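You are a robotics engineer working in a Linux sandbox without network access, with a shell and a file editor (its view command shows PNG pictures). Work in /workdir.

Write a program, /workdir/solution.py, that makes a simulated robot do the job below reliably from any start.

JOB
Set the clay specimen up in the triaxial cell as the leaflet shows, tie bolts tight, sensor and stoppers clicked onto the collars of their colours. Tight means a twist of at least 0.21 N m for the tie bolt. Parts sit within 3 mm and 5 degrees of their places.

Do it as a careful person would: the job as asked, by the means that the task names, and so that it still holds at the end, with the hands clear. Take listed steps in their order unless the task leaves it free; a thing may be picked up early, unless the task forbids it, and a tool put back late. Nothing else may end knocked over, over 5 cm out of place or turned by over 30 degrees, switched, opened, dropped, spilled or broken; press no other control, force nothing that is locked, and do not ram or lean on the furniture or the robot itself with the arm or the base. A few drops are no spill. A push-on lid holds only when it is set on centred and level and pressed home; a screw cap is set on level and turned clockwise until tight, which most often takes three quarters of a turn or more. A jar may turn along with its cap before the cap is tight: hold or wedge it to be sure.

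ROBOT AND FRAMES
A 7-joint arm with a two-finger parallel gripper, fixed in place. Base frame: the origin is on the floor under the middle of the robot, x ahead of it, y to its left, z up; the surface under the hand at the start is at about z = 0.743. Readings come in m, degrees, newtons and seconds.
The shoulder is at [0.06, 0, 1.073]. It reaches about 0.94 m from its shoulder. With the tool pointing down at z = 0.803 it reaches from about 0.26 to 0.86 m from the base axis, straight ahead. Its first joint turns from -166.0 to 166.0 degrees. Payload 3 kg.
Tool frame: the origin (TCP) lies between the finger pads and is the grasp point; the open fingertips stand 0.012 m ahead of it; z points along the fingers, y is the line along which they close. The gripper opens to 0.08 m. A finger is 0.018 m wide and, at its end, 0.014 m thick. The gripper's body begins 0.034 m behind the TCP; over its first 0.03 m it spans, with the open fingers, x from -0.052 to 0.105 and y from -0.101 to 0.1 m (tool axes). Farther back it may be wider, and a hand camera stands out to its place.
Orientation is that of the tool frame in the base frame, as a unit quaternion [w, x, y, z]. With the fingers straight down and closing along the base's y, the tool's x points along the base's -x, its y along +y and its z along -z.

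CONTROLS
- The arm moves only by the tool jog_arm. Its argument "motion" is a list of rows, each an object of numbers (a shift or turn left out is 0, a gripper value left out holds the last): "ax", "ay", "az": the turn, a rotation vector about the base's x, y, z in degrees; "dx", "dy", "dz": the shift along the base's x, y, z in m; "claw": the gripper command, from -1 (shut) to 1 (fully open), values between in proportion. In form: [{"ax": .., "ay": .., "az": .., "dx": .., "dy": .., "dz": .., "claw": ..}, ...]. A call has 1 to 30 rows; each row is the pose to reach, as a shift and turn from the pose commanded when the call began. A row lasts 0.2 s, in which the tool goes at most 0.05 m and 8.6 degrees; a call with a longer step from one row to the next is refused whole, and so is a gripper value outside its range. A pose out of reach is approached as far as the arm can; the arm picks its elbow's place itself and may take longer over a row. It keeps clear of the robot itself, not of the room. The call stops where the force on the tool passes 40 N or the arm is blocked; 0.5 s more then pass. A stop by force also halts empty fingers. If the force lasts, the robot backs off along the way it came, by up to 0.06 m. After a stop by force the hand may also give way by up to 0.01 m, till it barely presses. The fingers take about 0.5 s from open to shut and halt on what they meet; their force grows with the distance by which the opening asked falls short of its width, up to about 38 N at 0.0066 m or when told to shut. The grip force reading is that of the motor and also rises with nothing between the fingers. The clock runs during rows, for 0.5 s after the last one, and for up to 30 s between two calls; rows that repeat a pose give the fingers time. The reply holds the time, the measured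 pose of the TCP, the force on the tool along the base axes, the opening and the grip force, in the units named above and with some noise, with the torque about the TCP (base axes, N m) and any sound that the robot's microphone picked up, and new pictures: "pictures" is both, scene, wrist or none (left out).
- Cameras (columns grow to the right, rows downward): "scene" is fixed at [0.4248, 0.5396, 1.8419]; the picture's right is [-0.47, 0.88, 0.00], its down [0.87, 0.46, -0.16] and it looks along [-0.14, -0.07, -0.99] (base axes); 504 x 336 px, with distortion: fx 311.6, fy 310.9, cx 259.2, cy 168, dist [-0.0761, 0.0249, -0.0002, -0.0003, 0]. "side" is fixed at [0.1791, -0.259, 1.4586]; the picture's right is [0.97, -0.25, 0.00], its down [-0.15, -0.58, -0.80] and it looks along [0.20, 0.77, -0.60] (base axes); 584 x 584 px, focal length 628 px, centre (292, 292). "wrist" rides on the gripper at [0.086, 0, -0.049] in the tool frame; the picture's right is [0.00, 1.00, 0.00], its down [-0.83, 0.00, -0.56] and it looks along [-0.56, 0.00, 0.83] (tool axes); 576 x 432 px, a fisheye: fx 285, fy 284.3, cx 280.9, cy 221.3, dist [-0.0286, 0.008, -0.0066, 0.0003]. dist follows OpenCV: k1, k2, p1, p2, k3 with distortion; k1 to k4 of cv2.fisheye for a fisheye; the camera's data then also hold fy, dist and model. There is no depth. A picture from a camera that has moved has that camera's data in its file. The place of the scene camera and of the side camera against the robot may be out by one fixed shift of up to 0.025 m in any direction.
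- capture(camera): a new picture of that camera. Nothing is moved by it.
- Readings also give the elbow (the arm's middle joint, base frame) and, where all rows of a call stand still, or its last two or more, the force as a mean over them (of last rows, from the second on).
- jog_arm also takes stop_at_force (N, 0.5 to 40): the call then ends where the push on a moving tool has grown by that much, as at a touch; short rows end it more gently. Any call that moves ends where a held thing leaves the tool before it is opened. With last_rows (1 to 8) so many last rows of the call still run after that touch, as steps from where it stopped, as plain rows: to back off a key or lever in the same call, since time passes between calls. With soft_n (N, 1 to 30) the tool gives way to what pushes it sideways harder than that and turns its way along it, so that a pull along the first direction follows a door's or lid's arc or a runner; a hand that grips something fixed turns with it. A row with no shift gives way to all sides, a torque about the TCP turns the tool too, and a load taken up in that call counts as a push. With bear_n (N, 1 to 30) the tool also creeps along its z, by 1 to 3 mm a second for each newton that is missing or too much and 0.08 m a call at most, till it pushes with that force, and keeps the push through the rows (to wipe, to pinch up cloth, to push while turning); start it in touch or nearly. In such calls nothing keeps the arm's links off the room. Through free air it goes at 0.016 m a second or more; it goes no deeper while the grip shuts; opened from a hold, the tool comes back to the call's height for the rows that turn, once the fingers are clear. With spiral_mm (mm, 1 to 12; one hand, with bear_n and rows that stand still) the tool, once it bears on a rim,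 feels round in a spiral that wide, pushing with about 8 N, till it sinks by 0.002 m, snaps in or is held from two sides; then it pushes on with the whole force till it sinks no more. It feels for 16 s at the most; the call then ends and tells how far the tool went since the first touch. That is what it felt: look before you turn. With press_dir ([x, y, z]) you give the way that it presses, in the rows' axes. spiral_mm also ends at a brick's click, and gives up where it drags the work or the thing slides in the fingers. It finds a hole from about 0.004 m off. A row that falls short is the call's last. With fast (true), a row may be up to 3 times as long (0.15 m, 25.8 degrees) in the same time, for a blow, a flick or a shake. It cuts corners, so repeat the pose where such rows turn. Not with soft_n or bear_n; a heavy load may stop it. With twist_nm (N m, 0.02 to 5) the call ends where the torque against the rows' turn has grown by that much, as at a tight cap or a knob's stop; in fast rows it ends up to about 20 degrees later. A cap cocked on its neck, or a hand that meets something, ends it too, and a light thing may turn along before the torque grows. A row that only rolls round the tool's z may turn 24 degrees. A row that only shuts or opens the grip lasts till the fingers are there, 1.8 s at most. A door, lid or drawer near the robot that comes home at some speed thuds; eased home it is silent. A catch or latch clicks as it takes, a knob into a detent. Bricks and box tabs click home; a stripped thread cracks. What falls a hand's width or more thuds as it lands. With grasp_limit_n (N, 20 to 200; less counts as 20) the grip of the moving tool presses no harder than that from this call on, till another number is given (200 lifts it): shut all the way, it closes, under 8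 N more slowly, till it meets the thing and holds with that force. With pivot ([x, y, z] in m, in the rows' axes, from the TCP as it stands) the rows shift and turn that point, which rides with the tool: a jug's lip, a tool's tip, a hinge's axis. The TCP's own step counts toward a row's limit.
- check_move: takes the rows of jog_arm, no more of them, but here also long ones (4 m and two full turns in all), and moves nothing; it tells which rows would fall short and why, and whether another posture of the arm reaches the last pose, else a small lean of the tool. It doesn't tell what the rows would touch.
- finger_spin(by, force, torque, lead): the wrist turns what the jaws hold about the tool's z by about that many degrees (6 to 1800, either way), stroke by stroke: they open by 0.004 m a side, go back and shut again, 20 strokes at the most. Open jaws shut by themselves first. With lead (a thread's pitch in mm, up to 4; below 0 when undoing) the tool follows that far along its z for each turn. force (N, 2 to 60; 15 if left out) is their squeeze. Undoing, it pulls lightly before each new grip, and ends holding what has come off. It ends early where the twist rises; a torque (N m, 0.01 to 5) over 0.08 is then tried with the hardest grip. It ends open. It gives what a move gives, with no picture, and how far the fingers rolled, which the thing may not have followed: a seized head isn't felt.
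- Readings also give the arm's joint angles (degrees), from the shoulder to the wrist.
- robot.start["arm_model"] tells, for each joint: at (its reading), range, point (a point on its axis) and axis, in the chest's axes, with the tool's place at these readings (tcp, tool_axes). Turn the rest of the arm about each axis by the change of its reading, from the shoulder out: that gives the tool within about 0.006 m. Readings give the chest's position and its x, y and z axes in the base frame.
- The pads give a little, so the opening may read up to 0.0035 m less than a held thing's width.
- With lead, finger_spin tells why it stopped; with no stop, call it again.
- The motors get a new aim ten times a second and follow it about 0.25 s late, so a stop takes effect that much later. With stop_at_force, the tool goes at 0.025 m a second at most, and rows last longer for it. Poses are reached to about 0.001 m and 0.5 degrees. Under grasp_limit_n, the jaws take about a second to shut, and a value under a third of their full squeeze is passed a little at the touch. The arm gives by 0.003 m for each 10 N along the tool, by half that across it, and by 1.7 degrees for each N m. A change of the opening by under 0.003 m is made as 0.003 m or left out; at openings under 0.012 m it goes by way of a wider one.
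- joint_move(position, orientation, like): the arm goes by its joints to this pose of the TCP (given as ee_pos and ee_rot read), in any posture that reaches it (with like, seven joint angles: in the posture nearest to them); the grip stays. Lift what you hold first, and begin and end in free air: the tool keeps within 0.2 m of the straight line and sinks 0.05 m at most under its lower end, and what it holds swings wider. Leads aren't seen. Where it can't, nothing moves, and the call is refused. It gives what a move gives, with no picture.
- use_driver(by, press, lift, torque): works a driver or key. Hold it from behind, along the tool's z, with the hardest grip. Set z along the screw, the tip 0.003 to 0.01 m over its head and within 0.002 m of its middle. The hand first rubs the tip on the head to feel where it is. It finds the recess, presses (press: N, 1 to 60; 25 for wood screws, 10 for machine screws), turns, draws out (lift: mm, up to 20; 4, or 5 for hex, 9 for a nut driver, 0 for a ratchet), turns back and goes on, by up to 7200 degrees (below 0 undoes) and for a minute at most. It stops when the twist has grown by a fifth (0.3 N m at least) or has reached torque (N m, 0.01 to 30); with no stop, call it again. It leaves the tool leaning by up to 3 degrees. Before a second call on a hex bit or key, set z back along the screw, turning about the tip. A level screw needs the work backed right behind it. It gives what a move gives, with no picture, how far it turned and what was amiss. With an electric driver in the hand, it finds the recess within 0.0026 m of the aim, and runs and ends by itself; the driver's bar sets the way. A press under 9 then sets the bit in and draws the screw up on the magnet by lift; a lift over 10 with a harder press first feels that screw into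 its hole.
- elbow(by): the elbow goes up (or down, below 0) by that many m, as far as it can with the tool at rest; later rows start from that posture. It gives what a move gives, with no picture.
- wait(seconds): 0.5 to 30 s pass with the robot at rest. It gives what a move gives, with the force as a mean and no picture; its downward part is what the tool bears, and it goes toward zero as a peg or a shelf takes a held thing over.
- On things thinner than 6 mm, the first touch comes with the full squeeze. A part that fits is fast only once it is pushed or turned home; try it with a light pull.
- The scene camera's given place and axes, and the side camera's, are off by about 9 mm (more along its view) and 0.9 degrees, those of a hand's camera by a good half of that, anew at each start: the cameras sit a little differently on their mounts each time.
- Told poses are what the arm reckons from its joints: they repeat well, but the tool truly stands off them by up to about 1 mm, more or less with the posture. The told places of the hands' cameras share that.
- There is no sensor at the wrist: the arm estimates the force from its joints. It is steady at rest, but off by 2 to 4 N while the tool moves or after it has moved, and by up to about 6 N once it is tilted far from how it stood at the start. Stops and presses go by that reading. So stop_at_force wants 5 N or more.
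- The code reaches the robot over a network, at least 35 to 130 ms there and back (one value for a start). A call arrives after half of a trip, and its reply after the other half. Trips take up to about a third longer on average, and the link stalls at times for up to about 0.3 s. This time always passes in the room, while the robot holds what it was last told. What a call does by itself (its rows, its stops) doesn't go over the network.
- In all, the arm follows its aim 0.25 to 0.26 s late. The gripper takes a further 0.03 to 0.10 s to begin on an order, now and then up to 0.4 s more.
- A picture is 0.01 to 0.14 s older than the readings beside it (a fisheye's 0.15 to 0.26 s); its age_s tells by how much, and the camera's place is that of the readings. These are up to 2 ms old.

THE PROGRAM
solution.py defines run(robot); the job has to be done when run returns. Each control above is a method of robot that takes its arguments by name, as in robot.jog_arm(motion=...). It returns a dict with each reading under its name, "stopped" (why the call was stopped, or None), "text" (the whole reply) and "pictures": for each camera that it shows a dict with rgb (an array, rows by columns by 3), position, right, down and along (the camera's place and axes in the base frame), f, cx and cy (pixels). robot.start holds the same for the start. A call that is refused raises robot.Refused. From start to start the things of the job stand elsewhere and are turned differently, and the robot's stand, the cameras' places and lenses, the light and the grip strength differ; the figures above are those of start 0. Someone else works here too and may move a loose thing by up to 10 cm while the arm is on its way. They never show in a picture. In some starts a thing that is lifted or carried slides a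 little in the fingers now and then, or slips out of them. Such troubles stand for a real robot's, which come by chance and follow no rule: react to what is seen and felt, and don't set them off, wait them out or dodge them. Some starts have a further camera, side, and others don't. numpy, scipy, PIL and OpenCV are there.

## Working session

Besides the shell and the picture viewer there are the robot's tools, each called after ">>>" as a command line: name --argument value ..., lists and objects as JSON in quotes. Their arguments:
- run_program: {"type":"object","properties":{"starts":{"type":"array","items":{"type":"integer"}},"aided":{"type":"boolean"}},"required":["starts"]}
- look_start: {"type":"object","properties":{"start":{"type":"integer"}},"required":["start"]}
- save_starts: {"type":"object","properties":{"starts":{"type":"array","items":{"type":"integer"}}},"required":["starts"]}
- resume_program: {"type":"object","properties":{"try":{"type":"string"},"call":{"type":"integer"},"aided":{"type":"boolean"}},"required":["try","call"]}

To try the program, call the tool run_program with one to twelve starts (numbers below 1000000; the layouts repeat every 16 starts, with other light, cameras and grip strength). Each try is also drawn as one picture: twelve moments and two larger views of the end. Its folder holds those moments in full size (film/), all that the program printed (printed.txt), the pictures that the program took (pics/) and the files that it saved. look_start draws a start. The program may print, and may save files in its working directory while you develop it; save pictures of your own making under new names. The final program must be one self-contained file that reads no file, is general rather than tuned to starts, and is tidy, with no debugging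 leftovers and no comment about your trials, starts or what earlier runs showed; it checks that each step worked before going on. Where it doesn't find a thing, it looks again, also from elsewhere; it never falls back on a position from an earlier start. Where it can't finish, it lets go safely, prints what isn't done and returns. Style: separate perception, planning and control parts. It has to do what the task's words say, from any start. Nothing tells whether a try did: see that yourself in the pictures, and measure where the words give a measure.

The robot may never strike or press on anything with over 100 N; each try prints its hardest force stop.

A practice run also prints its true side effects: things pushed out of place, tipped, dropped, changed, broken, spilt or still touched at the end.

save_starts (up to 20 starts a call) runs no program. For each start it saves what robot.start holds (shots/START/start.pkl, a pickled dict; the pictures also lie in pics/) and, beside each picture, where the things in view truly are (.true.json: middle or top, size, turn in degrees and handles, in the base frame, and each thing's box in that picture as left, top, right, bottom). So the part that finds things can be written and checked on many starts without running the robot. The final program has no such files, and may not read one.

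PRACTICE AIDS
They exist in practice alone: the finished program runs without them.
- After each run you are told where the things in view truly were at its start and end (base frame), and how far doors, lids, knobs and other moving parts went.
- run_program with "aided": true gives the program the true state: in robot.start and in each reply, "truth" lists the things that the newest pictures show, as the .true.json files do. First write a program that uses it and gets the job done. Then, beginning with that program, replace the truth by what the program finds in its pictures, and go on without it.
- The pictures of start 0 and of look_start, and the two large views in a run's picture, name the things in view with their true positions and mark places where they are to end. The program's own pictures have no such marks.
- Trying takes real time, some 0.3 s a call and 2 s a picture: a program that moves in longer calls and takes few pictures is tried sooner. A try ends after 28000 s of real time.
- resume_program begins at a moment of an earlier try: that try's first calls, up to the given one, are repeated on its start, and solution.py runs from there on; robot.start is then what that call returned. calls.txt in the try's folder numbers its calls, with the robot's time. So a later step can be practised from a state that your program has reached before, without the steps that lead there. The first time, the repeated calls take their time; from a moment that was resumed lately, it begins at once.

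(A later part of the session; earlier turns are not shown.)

```bash
cd /workdir && cat src/a_base.py src/c_parts.py src/c_things.py src/h_arm.py
```

```text
"""Sets a clay specimen up in a triaxial cell, in the order that the leaflet shows.

Sections: geometry, the parts' shapes, perception, planning, control, the job.
Lengths are in metres and angles in degrees; a pose is a 4 x 4 matrix in the base frame.
"""
import collections
import contextlib
import copy
import functools
import heapq
import itertools
from dataclasses import dataclass, field, replace

import cv2
import numpy as np
from scipy import ndimage
from scipy.spatial.transform import Rotation

MM = 0.001
UP = np.array([0.0, 0.0, 1.0])


class Failure(Exception):
    """A step could not be done."""


# ======================================================================================
# Geometry
# ======================================================================================

def pose(position=(0, 0, 0), rotation=np.eye(3)):
    T = np.eye(4)
    T[:3, :3] = rotation
    T[:3, 3] = position
    return T


def turn(x=0.0, y=0.0, z=0.0):
    """The rotation matrix of a rotation vector."""
    return cv2.Rodrigues(np.radians([float(x), float(y), float(z)]))[0]


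def turn_vector(R):
    return Rotation.from_matrix(R).as_rotvec(degrees=True)


def inverse(T):
    return pose(-T[:3, :3].T @ T[:3, 3], T[:3, :3].T)


def apply(T, points):
    return np.asarray(points, float) @ T[:3, :3].T + T[:3, 3]


def shifted(T, shift):
    return pose(T[:3, 3] + shift, T[:3, :3])


def raised(T, by):
    return shifted(T, by * UP)


def turned_about(T, point, R):
    return pose(point - R @ point, R) @ T


def at_height(T, z):
    return raised(T, z - T[2, 3])


def unit(v):
    return v / (np.linalg.norm(v, axis=-1, keepdims=True) + 1e-12)


def heading(v):
    return float(np.degrees(np.arctan2(v[1], v[0])))


def direction(angle):
    return turn(z=angle)[:, 0]


def wrap(angle, period=360.0):
    return (angle + period / 2) % period - period / 2


def angle_between(a, b):
    return float(np.degrees(np.arctan2(np.linalg.norm(np.cross(a, b)), np.dot(a, b))))


def aligning(a, b):
    """The smallest rotation that takes direction a to direction b."""
    return turn(*(unit(np.cross(a, b)) * angle_between(a, b)))


def tilt(T):
    return angle_between(T[:3, 2], UP)


def is_lying(T):
    return 45 < tilt(T) < 135


def distance(A, B):
    return float(np.linalg.norm(A[:3, 3] - B[:3, 3]))


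def flat_distance(A, B):
    return float(np.linalg.norm(A[:2, 3] - B[:2, 3]))


def between(A, B, share):
    w = turn_vector(B[:3, :3] @ A[:3, :3].T)
    return pose(A[:3, 3] + share * (B[:3, 3] - A[:3, 3]), turn(*(share * w)) @ A[:3, :3])


def hand_rotation(yaw, pitch=0.0):
    """Fingers down and the camera looking toward yaw; pitch swings the fingers that way."""
    return turn(z=yaw) @ turn(y=180.0 - pitch)


# The cell base's frame: origin on the bench under the pedestal, y away from the collars.
LUG_ANGLES = (90, 210, 330)
LUGS = [62 * direction(angle)[:2] for angle in LUG_ANGLES]
COLLARS = [(-50, -101.9), (0, -101.9), (50, -101.9)]

BASE = Shape(
    Block((-79, -124, 0), (79, 81.7, 11)),
    Drum(44.2, 30.3, 33.3, edges="bt"),
    Drum(19, 33.3, 44, edges="t"),
    Block((-69.3, -117.4, 11), (69.3, -86.2, 29), colour="brass"),
    *[Drum(13, 29, 30.3, at, edges="t") for at in COLLARS],
    *[Drum(4.2, 30.3, 46, at, edges="") for at in COLLARS],
    fused=[Drum(54.8, 11, 30, bore=45, colour="blue", edges="ts")]
    + [Drum(12.3, 11, 30, at, edges="ts") for at in LUGS])
DISC = Shape(Drum(18.8, 0.2, 6))
SPECIMEN = Shape(Drum(18.9, 0.2, 75.8, colour="clay"))
PLATEN = Shape(Drum(18.7, 0.2, 15.8, colour="brass"))
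WALL = Shape(Drum(50, 0, 130, bore=44.8, edges="btsi"), clear=True)
HEAD = Shape(
    Drum(16.8, 15.5, 41.8, bore=8.3, edges="ts"),
    fused=[Drum(54.8, 4, 15.2, bore=20, colour="blue")]
    + [Drum(12.3, 4, 15.2, at, bore=6, colour="blue") for at in LUGS])
BOLT = Shape(
    Drum(3.7, 1, 152.6, edges="s"),
    Drum(8.5, 152.6, 160.3, edges="b"),
    Drum(14, 160.3, 174.6, colour="black", edges="bs"),
    Drum(13.3, 174.6, 175.2, edges="t"))
PISTON = Shape(Drum(6, 0, 75.5, edges="bs"), Drum(11.9, 75.5, 89, bore=4.8, edges="btsi"))
BALL = Shape(Sphere(7.9))
DIMPLE = Shape(Drum(4.8, 0, 1.6, edges="t"))  # what the ball rests in, in the ball's frame


def plug(length, colour):
    """A stopper or the sensor: a steel socket, mouth down, under a coloured cap."""
    return Shape(Drum(9.9, 0.2, 15.7, edges="bs"), Drum(10.9, 15.7, length - 2, colour=colour, edges="bs"),
                 Drum(9.1, length - 2, length - 0.2, edges="t"))


# The holder's frame: origin on the bench under its board, y toward the bolts.
HOLDER_DISCS = [(-85.5, -28.5, 22), (-10.5, -28.5, 22)]
HOLDER_BOLTS = [(-60.5, 34.5, 10), (-0.5, 34.5, 10), (59.5, 34.5, 10)]
HOLDER_BALL = (60, -28.5, 24.5)
HOLDER_PLACES = {DISC: HOLDER_DISCS, BOLT: HOLDER_BOLTS, BALL: [HOLDER_BALL]}
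HOLDER = Shape(
    Block((-135, -60, 0), (135, 60, 10)),
    Block((-121, 14, 10), (83.5, 54, 45.3)),
    Drum(5.7, 44, 45.5, (-106, 34), edges="t"),
    Drum(8.5, 10, 27, HOLDER_BALL[:2], edges="s"),
    *[Drum(10, 10, 21.5, place[:2], edges="") for place in HOLDER_DISCS])

# The leaflet's frame: origin on the bench under the middle of its lower edge, y toward its back.
LEAFLET = Shape(Easel((-210, 0, 5), (210, 193, 264), back=149))
PANEL = 84 * MM  # the width of one of its pictures


def fingers(gap):
    """The two fingers in the tool frame."""
    half = gap / MM / 2
    steps = [((-9, 0, -7), (9, 15, 12)), ((-10, 6, -18), (10, 23, -7)), ((-10.5, 7, -34), (10.5, 27, -18))]
    return [Block((x0, y, z0), (x1, y + y1 - y0, z1))
            for (x0, y0, z0), (x1, y1, z1) in steps for y in (half + y0, -half - y1)]


PALM = [Block((-22, -102, -60), (22, 102, -34)), Block((-30, -104, -108), (30, 104, -60))]
WRIST = [
    Block((-52, -30, -110), (-22, 30, -45.5)),
    Block((22, -22, -110), (97, 22, -43)),
    Block((97, -22, -105), (116, 22, -58)),
    Block((-28, -100, -155), (28, 100, -108)),
    Drum(48, -290, -100)]
OPEN_PADS = Shape(Lines(*[np.array(path) * (1, side, 1) + (0, 0.3, 0) for side in (1, -1) for path in (
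    [(8.8, 41, 10.2), (8.8, 49.2, 10.2), (8.8, 49.5, -4.85)],
    [(8.8, 41, -4.85), (8.8, 48.5, -4.85), (-8.8, 48.5, -4.85), (-8.8, 41, -4.85)])]))


@dataclass(eq=False)
class Thing:
    """Something on the bench. Its pose is None while it is not known."""

    name: str
    shape: Shape
    pose: np.ndarray = field(default=None, init=False)
    last_seen: np.ndarray = field(default=None, init=False)  # its pose before it was lost
    carrier: object = field(default=None, init=False)  # the thing that it sits in, if not the bench
    sure = 0.4  # the least match score at which it counts as seen


@dataclass(eq=False)
class Part(Thing):
    """A part of the cell, and how it is handled. Sizes in millimetres, along its own axis."""

    length: float
    width: float  # between the fingers
    hold: float  # where the fingers take it
    seat: tuple  # its place in the cell base's frame
    rise: float = 12  # how far over its seat it is free
    lip: float = 5  # a touch higher over its seat than this means that it has landed on an edge
    depth: float = 3  # how far ahead of the TCP the held point lies
    rim: float = 0  # how far from the axis it is held
    squeeze: float = 200  # N
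    turns: tuple = tuple(range(0, 360, 15))  # the turns about the axis at which it fits
    reversible: bool = False
    rolls: bool = False  # it may lie on its side
    waists: tuple = ()  # other places to take it when it lies, as (where, width), the best balanced first
    sure: float = 0.4
    seated: bool = field(default=False, init=False)


LUG_TO_LUG = 132 * MM  # how far over its seat a tie bolt has its tip in the head's lug
THREAD = 7.4 * MM  # how far it is screwed in from its seat
THREAD_PITCH = 1.25  # mm


def cell_parts():
    """The parts by their kind, in the leaflet's order."""
    def disc(name, height):
        return Part(name, DISC, 6.3, 38, 3.2, (0, 0, height), depth=9.6, reversible=True)

    def push_fit(name, length, colour, hold):
        return Part(name, plug(length, colour), length, 22, hold, None, rise=22, rolls=True, sure=0.35)

    return {
        "stack": [
            disc("lower porous disc", 44),
            Part("clay specimen", SPECIMEN, 76, 38, 60, (0, 0, 50.3), squeeze=20, reversible=True, rolls=True,
                 waists=((38, 38),)),
            disc("upper porous disc", 126.3),
            Part("top platen", PLATEN, 16, 38, 9, (0, 0, 132.6), depth=6, reversible=True)],
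        "wall": [Part("cell wall", WALL, 130, 5, 118, (0, 0, 30), rise=132, lip=2.2, rim=47.4, reversible=True,
                      rolls=True, sure=0.23)],
        "head": [Part("cell head", HEAD, 42, 34, 31, (0, 0, 156), lip=2.6, turns=(0, 120, 240))],
        "bolts": [Part(f"tie bolt {number}", BOLT, 176, 28, 168.5, (*lug, 26), rise=154, lip=2.6, depth=6, rolls=True,
                       waists=((115, 7.4), (135, 7.4), (90, 7.4), (65, 7.4)), sure=0.38)
                  for number, lug in enumerate(LUGS, 1)],
        "piston": [Part("loading piston", PISTON, 89, 24, 82, (0, 0, 148.6), rise=57, lip=47.2, rolls=True,
                        waists=((56, 12), (36, 12)), sure=0.35)],
        "ball": [Part("steel ball", BALL, 16, 16, 8, (0, 0, 236), depth=8, sure=0.33)],
        "plugs": [push_fit("blue stopper", 38, "blue", 27), push_fit("pressure sensor", 52, "black", 34),
                  push_fit("red stopper", 38, "red", 27)],
    }


# ======================================================================================
# Control
# ======================================================================================

WIDE_OPEN = 0.08
ROW_TIME = 0.2
MOST_ROWS = 30


class Arm:
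    """The robot's controls, with its latest readings."""

    def __init__(self, robot):
        self.robot = robot
        self.reply = robot.start

    @property
    def tool(self):
        w, x, y, z = self.reply["ee_rot"]
        return pose(self.reply["ee_pos"], Rotation.from_quat([x, y, z, w]).as_matrix())

    @property
    def stance(self):
        return Stance(self.tool, np.array(self.reply["joint angles"], float))

    @property
    def gap(self):
        return self.reply["finger_gap"]

    @property
    def stopped(self):
        return self.reply["stopped"]

    @property
    def push(self):
        """How hard the tool presses down."""
        return self.reply["ft_force"][2]

    @property
    def give(self):
        """How far that push has bent the arm."""
        return max(self.push, 0.0) * 0.25 * MM

    @property
    def heard_click(self):
        return any(sound in (self.reply.get("heard") or "") for sound in ("snap", "click"))

    def call(self, control, **arguments):
        try:
            self.reply = getattr(self.robot, control)(**arguments)
        except self.robot.Refused as refusal:
            raise Failure(f"{control} was refused: {refusal}") from refusal

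    def line(self, goal, speed=0.12, **options):
        """Goes straight to a pose; tells whether it got there without a stop."""
        way = np.r_[goal[:3, 3] - self.tool[:3, 3], turn_vector(goal[:3, :3] @ self.tool[:3, :3].T)]
        count = 1 + int(max(np.linalg.norm(way[:3]) / (speed * ROW_TIME), np.linalg.norm(way[3:]) / 6))
        for done in range(0, count, MOST_ROWS):
            rows = [dict(zip(("dx", "dy", "dz", "ax", "ay", "az"), (way * (row + 1) / count).tolist()))
                    for row in range(min(MOST_ROWS, count - done))]
            self.call("jog_arm", motion=rows, **options)
            if self.stopped:
                return False
        return True

    def spiral(self):
        """Bears down lightly and feels round till the load sinks in."""
        self.call("jog_arm", motion=[{"dz": 0.0}] * 5, bear_n=9, spiral_mm=6, press_dir=[0, 0, -1])

    def swing(self, tool, joints):
        x, y, z, w = Rotation.from_matrix(tool[:3, :3]).as_quat().tolist()
        self.call("joint_move", position=tool[:3, 3].tolist(), orientation=[w, x, y, z], like=joints.tolist())
        return not self.stopped

    def set_gap(self, gap):
        self.call("jog_arm", motion=[{"claw": float(np.clip(2 * gap / WIDE_OPEN - 1, -1, 1))}] * 4)

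    def shut(self, force):
        self.call("jog_arm", motion=[{"claw": -1.0}] * 4, grasp_limit_n=force)

    def screw(self, torque, squeeze):
        """Turns what lies between the fingers clockwise; tells whether it came to the torque."""
        self.call("finger_spin", by=1800, force=squeeze, torque=torque, lead=THREAD_PITCH)
        return "torque asked" in (self.stopped or "")

    def picture(self, camera="wrist"):
        self.call("jog_arm", motion=[{"dz": 0.0}] * 2, pictures=camera)
        return self.reply["pictures"][camera]
```

```bash
cd /workdir && cat src/f_scene.py
```

```text
ROUGH_BENCH = 0.743  # as the task gives it
REACH = 0.98
SPREAD = 0.7  # how far from the base the parts are looked for
# Match scores, as multiples of the score at which a thing counts as seen:
LIKELY = 0.65  # will do where the thing is expected
CLEAR = 1.55  # needs no look elsewhere
PLAIN = 2.0  # cannot be bettered
LOW_LIFT = 15 * MM


def bulk(part):
    """The part's coloured or thickest solid, as a shape of its own."""
    body = copy.copy(next((solid for solid in part.shape.solids if solid.colour), part.shape.solids[-1]))
    body.edges = "bts"
    return Shape(body)


def flipped(part, T):
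    return T @ pose(part.length * MM * UP, turn(y=180))


def rests(part, lying):
    """The poses in which a part can rest over a place."""
    if lying:
        (body,), foot = bulk(part).solids, part.shape.solids[0]
        lean = np.degrees(np.arctan2(body.radius - foot.radius, body.bottom)) if body.bottom > 0.05 else 0.0
        return [pose(body.radius * UP, turn(z=yaw) @ turn(y=90 - lean)) @ pose(-(body.bottom + body.top) / 2 * UP)
                for yaw in range(0, 180 if part.reversible else 360, 20 if part.length < 60 else 5)]
    on_its_cap = [flipped(part, np.eye(4))] * (part.rolls and not part.reversible)
    return [pose(rotation=turn(z=yaw)) for yaw in (range(0, 120, 8) if part.shape is HEAD else [0])] + on_its_cap


def held_point(part, T):
    return apply(T, part.hold * MM * UP)


def is_by_ends(grip):
    """Whether the fingers close along the part's axis. A grip is its pose in the tool's frame."""
    return abs(grip[1, 2]) > 0.7


def hold_of(part, grip):
    """Where along its axis the fingers have a part, and how wide it is between them."""
    holds = [(part.length / 2, part.length)] if is_by_ends(grip) else [(part.hold, part.width), *part.waists]
    return MM * np.array(min(holds, key=lambda hold: np.linalg.norm(apply(grip, hold[0] * MM * UP))))


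def span(part, grip):
    """How far apart the pads are when they touch a part: farther if it lies askew between them."""
    skew = np.arcsin(abs(grip[1, 2]) * (not is_by_ends(grip)))
    return (hold_of(part, grip)[1] + 18 * MM * np.sin(skew)) / np.cos(skew)


def fills(part, grip, gap):
    """Whether shut fingers that have halted at this gap can have the part between them."""
    return max(hold_of(part, grip)[1] - 5 * MM, 1.2 * MM) < gap < span(part, grip) + 4 * MM


def squared_up(part, grip):
    """The grip after the flat pads have centred the part between them."""
    axis, point = grip[:3, 2], apply(grip, hold_of(part, grip)[0] * UP)
    grip = turned_about(grip, point, aligning(axis, axis * ((0, 1, 0) if is_by_ends(grip) else (1, 0, 1))))
    return shifted(grip, (0, np.sign(point[1]) * part.rim * MM - point[1], 0))


def find_grip(part, grip, views, down):
    """How a part sits in the fingers, from views in the tool's frame, in which `down` is given too.

    One camera hardly tells how far off the part is, so it is taken to slide downward unless it plainly went otherwise.
    """
    pads = pose(part.depth * MM * UP, aligning(UP, down * (1, 0, 1)))
    step = np.degrees(MM / part.shape.radius)
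    most = 0 if part.shape is BALL or is_by_ends(grip) else min(25 * step, 40)
    swings = [turn(y=angle) for angle in steps_about_zero(most, step)]
    cants = [turn(x=angle) for angle in steps_about_zero(4, step)]
    spacing = MM + part.shape.radius / 100

    def evidence(T, shifts, seen_in):
        found, shown = map(sum, zip(*(edge_support(part.shape, T, shifts, view, (), spacing) for view in seen_in)))
        return found - 0.2 * shown, shown

    def fitted(T, sideways, slide, swing):
        slack = (max(sideways / 3, 0.06), 0.3, max(slide, 0.06), 2 if part.rim else 0.5, swing, 2)
        T = fit(part.shape, T, views, slack, (6, 4, 3, 2, 1.5, 1, 1), axes=pads)
        return T, *evidence(T, np.zeros((1, 3)), views)

    across_sight = 1 - (unit(views[-1].eye - pads[:3, 3]) @ pads[:3, 2]) ** 2
    grip, merit, shown = fitted(grip, 0, 3 * ramp(across_sight, 0.05, 0.5), 0.03)
    for turns, sideways, seen_in, lead in ((cants, 0, views, 0.15), (swings, 0, views, 0.15),
                                           (swings, 9, views[-1:], 0.25)):
        shifts = MM * grid(steps_about_zero(sideways, 1), [0], np.arange(-5, 16)) @ pads[:3, :3].T
        swung = [turned_about(grip, pads[:3, 3], R) for R in turns]
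        table = np.array([evidence(T, shifts, seen_in)[0] for T in swung])
        row, column = np.unravel_index(table.argmax(), table.shape)
        other, other_merit, _ = fitted(shifted(swung[row], shifts[column]), sideways, 3, 2)
        note("grip", part.name, None, float(merit[0]), float(other_merit[0]), shown, ((other[:3, 3] - grip[:3, 3]) / MM).round(1), angle_between(other[:3, 2], grip[:3, 2]))
        if other_merit > merit + lead * shown:
            grip, merit = other, other_merit
    return grip


class Scene:
    """What the pictures tell about the things on the bench."""

    def __init__(self, tool, wrist_picture):
        self.kinds = cell_parts()
        self.parts = [part for kind in self.kinds.values() for part in kind]
        self.base, self.holder = Thing("cell base", BASE), Thing("parts holder", HOLDER)
        self.leaflet = Thing("leaflet", LEAFLET)
        self.things = [self.base, self.leaflet, self.holder] + self.parts
        self.held = self.grip = None  # the part in the fingers, and its pose in the tool's frame
        self.glances = []  # the latest views of the held part in the tool's frame, each after the tool's pose
        self.bench = ROUGH_BENCH
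        self.spots = []  # where things have stood, so that the bench surely goes on there
        self.hunches = {}  # the outcome of the latest search for each thing, as (score, pose)
        self.false_alarms = collections.Counter()  # how often each thing was missed and then found unmoved
        self.told_mounts = [inverse(tool) @ View(wrist_picture).told]
        self.correction = np.eye(4)

    # ---- what is known

    @property
    def lost(self):
        """The things whose place is not known, the plainest first."""
        lost = [thing for thing in self.things if thing.pose is None and thing is not self.held]
        return sorted(lost, key=lambda thing: (thing in self.parts, thing.shape is not HEAD, -thing.sure))

    @property
    def floor(self):
        """The height under which the hand must not go: it stays over whatever is lost."""
        return self.bench + max([thing.shape.points[:, 2].max() for thing in self.lost], default=0.0)

    @property
    def told_mount(self):
        mounts = np.array(self.told_mounts)
        return pose(mounts[:, :3, 3].mean(0), Rotation.from_matrix(mounts[:, :3, :3]).mean().as_matrix())

    @property
    def mount(self):
        return self.told_mount @ self.correction

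    def known(self, without=None):
        return [(thing.shape, thing.pose) for thing in self.things if thing.pose is not None and thing is not without]

    def seats(self, part):
        return [self.base.pose @ pose(MM * np.array(part.seat), turn(z=angle)) for angle in part.turns]

    def nests(self, part):
        """The empty places for a part in the holder."""
        nests = [self.holder.pose @ pose(MM * np.array(place)) for place in HOLDER_PLACES.get(part.shape, ())]
        return [nest for nest in nests if all(distance(nest, T) > 10 * MM for _, T in self.known())]

    @contextlib.contextmanager
    def supposing(self, poses):
        """Lets things stand elsewhere while a plan is weighed."""
        real = {thing: thing.pose for thing in poses}
        try:
            for thing in poses:
                thing.pose = poses[thing]
            yield
        finally:
            for thing in poses:
                thing.pose = real[thing]

    def before(self, part):
        return self.parts[:self.parts.index(part)]

    def on_top_of(self, part):
        """The parts on the cell that are in the way to this one's seat, the uppermost last."""
        tower = self.before(self.kinds["plugs"][0])
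        later = [] if part.shape is BOLT else tower[self.parts.index(part) + 1:]
        return [other for other in later if other.carrier is self.base]

    def at_turn_of(self, part):
        """Supposes that all the parts before this one sit on their seats."""
        return self.supposing({other: self.seats(other)[0] for other in self.before(part)})

    def lift(self, part, carrier):
        """How far a part has to go straight up to come free."""
        if carrier is self.base:
            return part.rise * MM
        return 0.048 if carrier is self.holder and part.shape is BOLT else LOW_LIFT

    def gaps(self, points):
        return np.min([shape.gap_to(apply(inverse(T), points)) for shape, T in self.known()], axis=0)

    def has_room(self, part, T):
        """Whether a part can be at T without reaching into something else."""
        return self.gaps(apply(T, part.shape.points)).min() > -3 * MM

    def worktop(self):
        """Two corners of a rectangle that surely lies on the bench, in the cell base's frame."""
        spots = apply(inverse(self.base.pose), self.spots)
        return spots.min(0), spots.max(0)

    def brink(self, points):
        """How near points come to that rectangle's front or sides: 0 well within it, 1 on its edge."""
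        (low, high), (x, y, _) = self.worktop(), apply(inverse(self.base.pose), points).T
        return np.maximum(1 - np.min([y - low[1], x - low[0], high[0] - x], axis=0) / 0.06, 0.0)

    def move(self, thing, T):
        """Gives a thing a new pose, and takes along what it carries."""
        old = thing.last_seen if thing.pose is None else thing.pose
        for part in self.parts:
            if part.carrier is thing:
                part.pose = T @ inverse(old) @ part.pose
        thing.pose = T

    def lose(self, thing):
        thing.last_seen, thing.pose, thing.carrier = thing.pose, None, None
        if thing in self.parts:
            thing.seated = False

    def take(self, part, view, gap):
        """Notes that the fingers have shut on a part, which may have shifted it on its support."""
        grip = inverse(view.tool) @ part.pose
        grip = squared_up(part, grip) if gap < hold_of(part, grip)[1] + 4 * MM else grip
        foot = pose(grip[:3, 3], aligning(UP, -view.tool[2, :3] * (1, 0, 1)))
        shift, lean = (0.06, 2) if part.shape is BOLT and part.carrier else (3, 0.03)
        self.held, self.glances = part, []
        self.lose(part)
        self.grip = fit(part.shape, grip, [view.carried_to(np.eye(4), self.known())],
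                        (shift, 0.3, 0.06, 0.03, lean, 2), (4, 3, 2, 1.5, 1, 1), axes=foot)
        note("in hand", part.name, view.tool @ self.grip, -1.0, view.tool @ grip)

    def release(self, T, carrier=None):
        self.held.pose, self.held.carrier = T, carrier
        self.held = self.grip = None

    def view(self, picture, tool, gap):
        view = View(picture)
        self.told_mounts.append(inverse(tool) @ view.told)
        view.pose = view.told @ self.correction
        view.tool = view.told @ inverse(self.told_mount)
        view.cover = [(Shape(*fingers(gap), *PALM), view.tool)]
        return view

    # ---- searching

    def calibrate(self, views):
        """Finds the base, the bench's height and how the camera sits; tells whether they fit."""
        base = self.base.pose
        if base is None:
            _, base = best_of(find_base(view, self.bench) for view in views[:2])
        correction, base = calibrate(views, base, self.correction, self.told_mount, self.base.pose is None)
        note("cal", "cell base", base, match_score(BASE, base, views))
        if match_score(BASE, base, views) < self.base.sure or abs(base[2, 3] - ROUGH_BENCH) > 0.03:
            return False
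        for thing in self.things:
            if thing.pose is not None:
                thing.pose = raised(thing.pose, base[2, 3] - self.bench)
        self.correction, self.base.pose, self.bench = correction, base, base[2, 3]
        return True

    def places(self, centre, radius):
        """Free places round a centre, on the bench or on the boards that lie on it."""
        places = np.r_[centre[:2], self.bench] + square_of_shifts(radius, 4 * MM)
        local = apply(inverse(self.base.pose), places)
        places = places[(np.linalg.norm(places[:, :2] - centre[:2], axis=1) < radius)
                        & (np.linalg.norm(places[:, :2], axis=1) < REACH) & (np.abs(local[:, 1]) < 0.36)]
        places[self.gaps(places + 6 * MM * UP) < 0, 2] += 10.5 * MM
        return places[self.gaps(places + 6 * MM * UP) > 3 * MM]

    def search(self, thing, views, radius, need=1.0):
        """Looks for a lost thing within the radius of where it was last seen."""
        if thing in self.parts:
            score, T, carrier = self.find_part(thing, views, radius)
        else:
            score, T, carrier = *find_moved(thing.shape, thing.last_seen, views), None
        note("search", thing.name, T, score, carrier and carrier.name)
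        self.hunches[thing] = score, T
        if score > need * thing.sure:
            self.false_alarms[thing] += distance(T, thing.last_seen) < 4 * MM and radius > 0.1
            self.move(thing, T)
            thing.carrier = carrier
            self.spots.append(T[:3, 3])

    def find_part(self, part, views, radius):
        """The best match for a part, as (score, pose, carrier). A less usual rest has to match better."""
        centre, reach = apply(part.last_seen, part.shape.middle), radius + part.shape.radius
        best = best_of([(*NO_MATCH, None)]
                       + [(*self.measure_near(part, T, views), carrier) for T, carrier in self.haunts(part)])
        for look in (self.likeliest, self.propped if part.shape is WALL else self.tumbled):
            score, T = look(part, views, centre, reach) if best[0] < PLAIN * part.sure else NO_MATCH
            if score > 1.07 * best[0]:
                best = score, T, self.base if self.is_near_seat(part, T) else None
        return best

    def is_near_seat(self, part, T):
        """Whether a part at T has got stuck on the way to its seat."""
        return (part.seat is not None and tilt(T) < 20
                and np.linalg.norm(held_point(part, T) - held_point(part, self.seats(part)[0])) < 20 * MM)

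    def haunts(self, part):
        """The nests and the seat into which a part may have fallen, as (pose, carrier)."""
        haunts = [(nest, self.holder) for nest in self.nests(part)]
        if part.seat and all(other.seated for other in self.before(part)):
            haunts += [(seat, self.base) for seat in self.seats(part)[:1] if flat_distance(seat, part.last_seen) < 0.1]
        return haunts

    def likeliest(self, part, views, centre, radius):
        """The best match for a part that stands or lies flat within a circle, as (score, pose)."""
        places, best = self.places(centre, radius), NO_MATCH
        mostly_lies = part in self.kinds["plugs"]
        may_lie = part.rolls and (part.shape is not WALL or radius < SPREAD)  # it is too faint to tell from afar
        for lying in (mostly_lies, not mostly_lies)[:1 + may_lie]:
            if best[0] < CLEAR * part.sure:
                found = candidates(part.shape, rests(part, lying), places, views, self.known())
                best = best_of([best] + [(score if self.has_room(part, T) else 0.7 * score, T) for score, T in found])
        note("likeliest", part.name, best[1], best[0])
        return best

    def propped(self, part, views, centre, radius):
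        """The best match for a part that stands or lies on the bench with one side on something low."""
        places = np.r_[centre[:2], self.bench] + square_of_shifts(min(radius, 0.16), 4 * MM)
        places = places[(self.gaps(places + 6 * MM * UP) < 0.065) & (self.gaps(places + 0.08 * UP) > 0.045)]
        ways = [pose(rotation=R) @ pose(-part.shape.middle * UP) for R in all_ways(5, 85)]
        ways = [raised(T, -apply(T, part.shape.points)[:, 2].min()) for T in ways if not 27 < tilt(T) < 73]
        found = candidates(part.shape, ways, places, views, self.known(), 6, ANY_WAY)
        return best_of((score, T) for score, T in found if self.has_room(part, T))

    def tumbled(self, part, views, centre, radius):
        """The best match for a part that has come to rest in any way, on or against other things."""
        if part.shape is BALL:  # too faint to tell from what it would lie on
            return NO_MATCH
        body, square = bulk(part), square_of_shifts(radius, 4 * MM)
        flat = square[np.linalg.norm(square, axis=1) < radius] + np.r_[centre[:2], self.bench]
        middles = np.vstack([flat + height * MM * UP for height in np.arange(2, part.length + 70, 4)])
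        gaps = np.minimum(self.gaps(middles), middles[:, 2] - self.bench)
        thickness = min(np.ptp(body.points, axis=0))
        middles = middles[(gaps > thickness / 2 - 2 * MM) & (gaps < body.radius + 2 * MM)]
        found = [(score, flipped(part, T) if part.reversible and tilt(T) > 90 else T)
                 for score, T in find_tumbled(part.shape, body, middles, views, self.known()) if self.has_room(part, T)]
        note("tumbled", part.name, None, [round(f[0], 2) for f in found], len(middles))
        return best_of(found)

    def find_furnishings(self, views):
        """Finds the leaflet, and the holder with the parts in it."""
        if self.leaflet.pose is None:
            score, T = find_leaflet(views, self.base.pose)
            self.leaflet.pose = T if score > self.leaflet.sure else None
        if self.holder.pose is None and self.holder.last_seen is None:
            places = self.places(self.base.pose[:3, 3], SPREAD)
            score, T = find_holder(places[places[:, 2] < self.bench + MM], views, self.known())
            if score > self.holder.sure:
                self.holder.pose = T
                self.spots.append(T[:3, 3])
                self.read_holder(views)

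    def read_holder(self, views):
        parts = [part for part in self.parts if part.shape in HOLDER_PLACES]
        for part in parts:
            part.pose, part.carrier = self.nests(part)[0], self.holder
        for part in parts:
            near = best_views(views, part.pose[:3, 3], 4) or views
            if part.shape is not BALL and not self.confirm(part, near, near):
                self.lose(part)

    def guess(self, views):
        """Notes for each lost part where on the whole bench a closer look is most worth while."""
        parts = self.lost
        for part in parts:
            score, T = best_of([self.likeliest(part, views, self.base.pose[:3, 3], SPREAD),
                                self.hunches.pop(part, NO_MATCH)])
            part.pose = T if score > LIKELY * part.sure else None
        for part in parts:
            if part.pose is not None:
                self.lose(part)

    def read_collars(self, views):
        """Gives each stopper and the sensor the collar of its colour as its seat."""
        ring = np.array([9.5 * direction(angle) for angle in range(0, 360, 30)])

        def likeness(part, collar):
            points = apply(self.base.pose, MM * (ring + (*collar, 30.3)))
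            return sum(sample(view.colours[part.shape.solids[1].colour], view.project(points)).mean()
                       for view in best_views(views, points[0], 4))

        plugs = self.kinds["plugs"]
        for part, collar in zip(plugs, max(itertools.permutations(COLLARS),
                                           key=lambda order: sum(map(likeness, plugs, order)))):
            part.seat = (*collar, 31.5)

    # ---- close looks

    def missing(self, view):
        """The things that the view would show plainly at their places, but does not."""
        gone = []
        for thing in [self.base] if self.held else self.things:
            if thing.pose is None or thing.carrier is self.base or thing.shape is BALL or self.false_alarms[thing] > 1:
                continue
            others = self.known(thing)
            veils = [(Shape(*shape.solids), T) for shape, T in others if shape.clear and thing in self.parts]
            near = view.pixel_size(thing.pose[:3, 3]) < 1.6 * MM
            if near and share_shown(thing.shape, thing.pose, view, others + veils) > 0.6:
                score, _ = best_match(thing.shape, [thing.pose], square_of_shifts(3 * MM, 0.75 * MM), [view], others)
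                note("watch", thing.name, None, score)
                if score < 0.4 * thing.sure:
                    gone.append(thing)
        return gone

    def confirm(self, part, views, proofs, reach=6 * MM):
        """Measures a part anew near where it is taken to be, and tells whether the proofs show it there."""
        others = self.known(part)
        _, T = best_match(part.shape, [part.pose], square_of_shifts(reach, MM), views, others)
        upright = (20, 20, 1 if part.shape is BALL else 0.1, FIXED, FIXED, 10)
        T = fit(part.shape, T, views, LEANING if part.shape is BOLT and part.carrier else upright, hidden_by=others)
        score = match_score(part.shape, T, proofs, others)
        note("confirm", part.name, T, score)
        if score > LIKELY * part.sure:
            part.pose = T
        return score > LIKELY * part.sure

    def measure_near(self, part, near, views):
        """The best match for a part that is a few millimetres off a pose in any way, as (score, pose)."""
        others, side = self.known(part), steps_about_zero(6 * MM, 1.2 * MM)
        if part.shape is BALL:  # it rests in the dimple and hides it, or it has rolled off
            shifts = square_of_shifts(1.5 * MM, 0.5 * MM)
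            score = match_scores(BALL, near, shifts, views, others).max()
            return score * (score > match_scores(DIMPLE, near, shifts, views).max()), near
        results = []
        for heights, favour in ((np.arange(-1, 2), 1.0), (np.arange(2.5, part.lip + 4, 1.5), 0.9)):
            _, T = best_match(part.shape, [near], grid(side, side, MM * heights), views, others)
            T = fit(part.shape, T, views, ANY_WAY, (2, 1.5, 1, 1), others, pose(held_point(part, T)))
            sunk = T[2, 3] < near[2, 3] - 3 * MM  # then it is the support that matches
            results.append((0.0 if sunk else favour * match_score(part.shape, T, views, others), T))
        return best_of(results)

    def follow_base(self, views, least_shift=0.0):
        """Measures the base anew, in case it has been nudged."""
        others = self.known(self.base)
        T = fit(BASE, self.base.pose, views, reaches=(5, 3, 2, 1.5, 1, 1), hidden_by=others)
        note("base", "cell base", T, match_score(BASE, T, views, others), self.base.pose)
        if match_score(BASE, T, views, others) > self.base.sure and distance(T, self.base.pose) > least_shift:
            self.move(self.base, T)

    def check_seat(self, part, views):
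        """Measures a part that was left on its seat, and notes whether it sits there."""
        if sum(share_shown(part.shape, part.pose, view, self.known(part)) for view in views) < 0.5:
            part.seated = True  # covered by other parts
            return
        score, T = self.measure_near(part, part.pose, views)
        shift, twist = held_point(part, T) - held_point(part, part.pose), turn_vector(T[:3, :3] @ part.pose[:3, :3].T)
        note("seat", part.name, T, score, (shift / MM).round(1), np.linalg.norm(twist))
        loose = part in self.kinds["stack"]  # the others' seats centre them
        aside, need = (2.1 * MM, 1.3) if loose else (4 * MM, LIKELY)
        part.seated = bool(np.hypot(*shift[:2]) < aside and abs(shift[2]) < 2.3 * MM and np.linalg.norm(twist) < 3.5)
        if score < need * part.sure:
            self.lose(part)
        elif not part.seated:
            part.pose = T

    def gauge_bolt(self, bolt, view):
        """How far a tie bolt has gone into its thread."""
        others, seat = self.known(bolt), self.seats(bolt)[0]
        _, T = best_match(BOLT, [seat], grid([0.0], [0.0], np.arange(-10, 6, 0.5) * MM), [view], others)
        T = fit(BOLT, T, [view], (0.1, 0.1, 5, FIXED, FIXED, FIXED), hidden_by=others)
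        note("gauge", bolt.name, T, match_score(BOLT, T, [view], others), seat)
        bolt.pose = at_height(seat, T[2, 3])
        return seat[2, 3] - T[2, 3]

    def measure_grip(self, view):
        """Measures how the held part sits in the fingers, by this view and the last ones from near by."""
        self.glances = [glance for glance in self.glances[-2:] if distance(glance[0], view.tool) < 0.06]
        self.glances.append((view.tool, view.carried_to(np.eye(4), self.known())))
        before = self.grip
        self.grip = find_grip(self.held, self.grip, [glance[1] for glance in self.glances], -view.tool[2, :3])
        note("in hand", self.held.name, view.tool @ self.grip, match_score(self.held.shape, self.grip, [self.glances[-1][1]]), view.tool @ before)
        view.cover.append((self.held.shape, view.tool @ self.grip))
```

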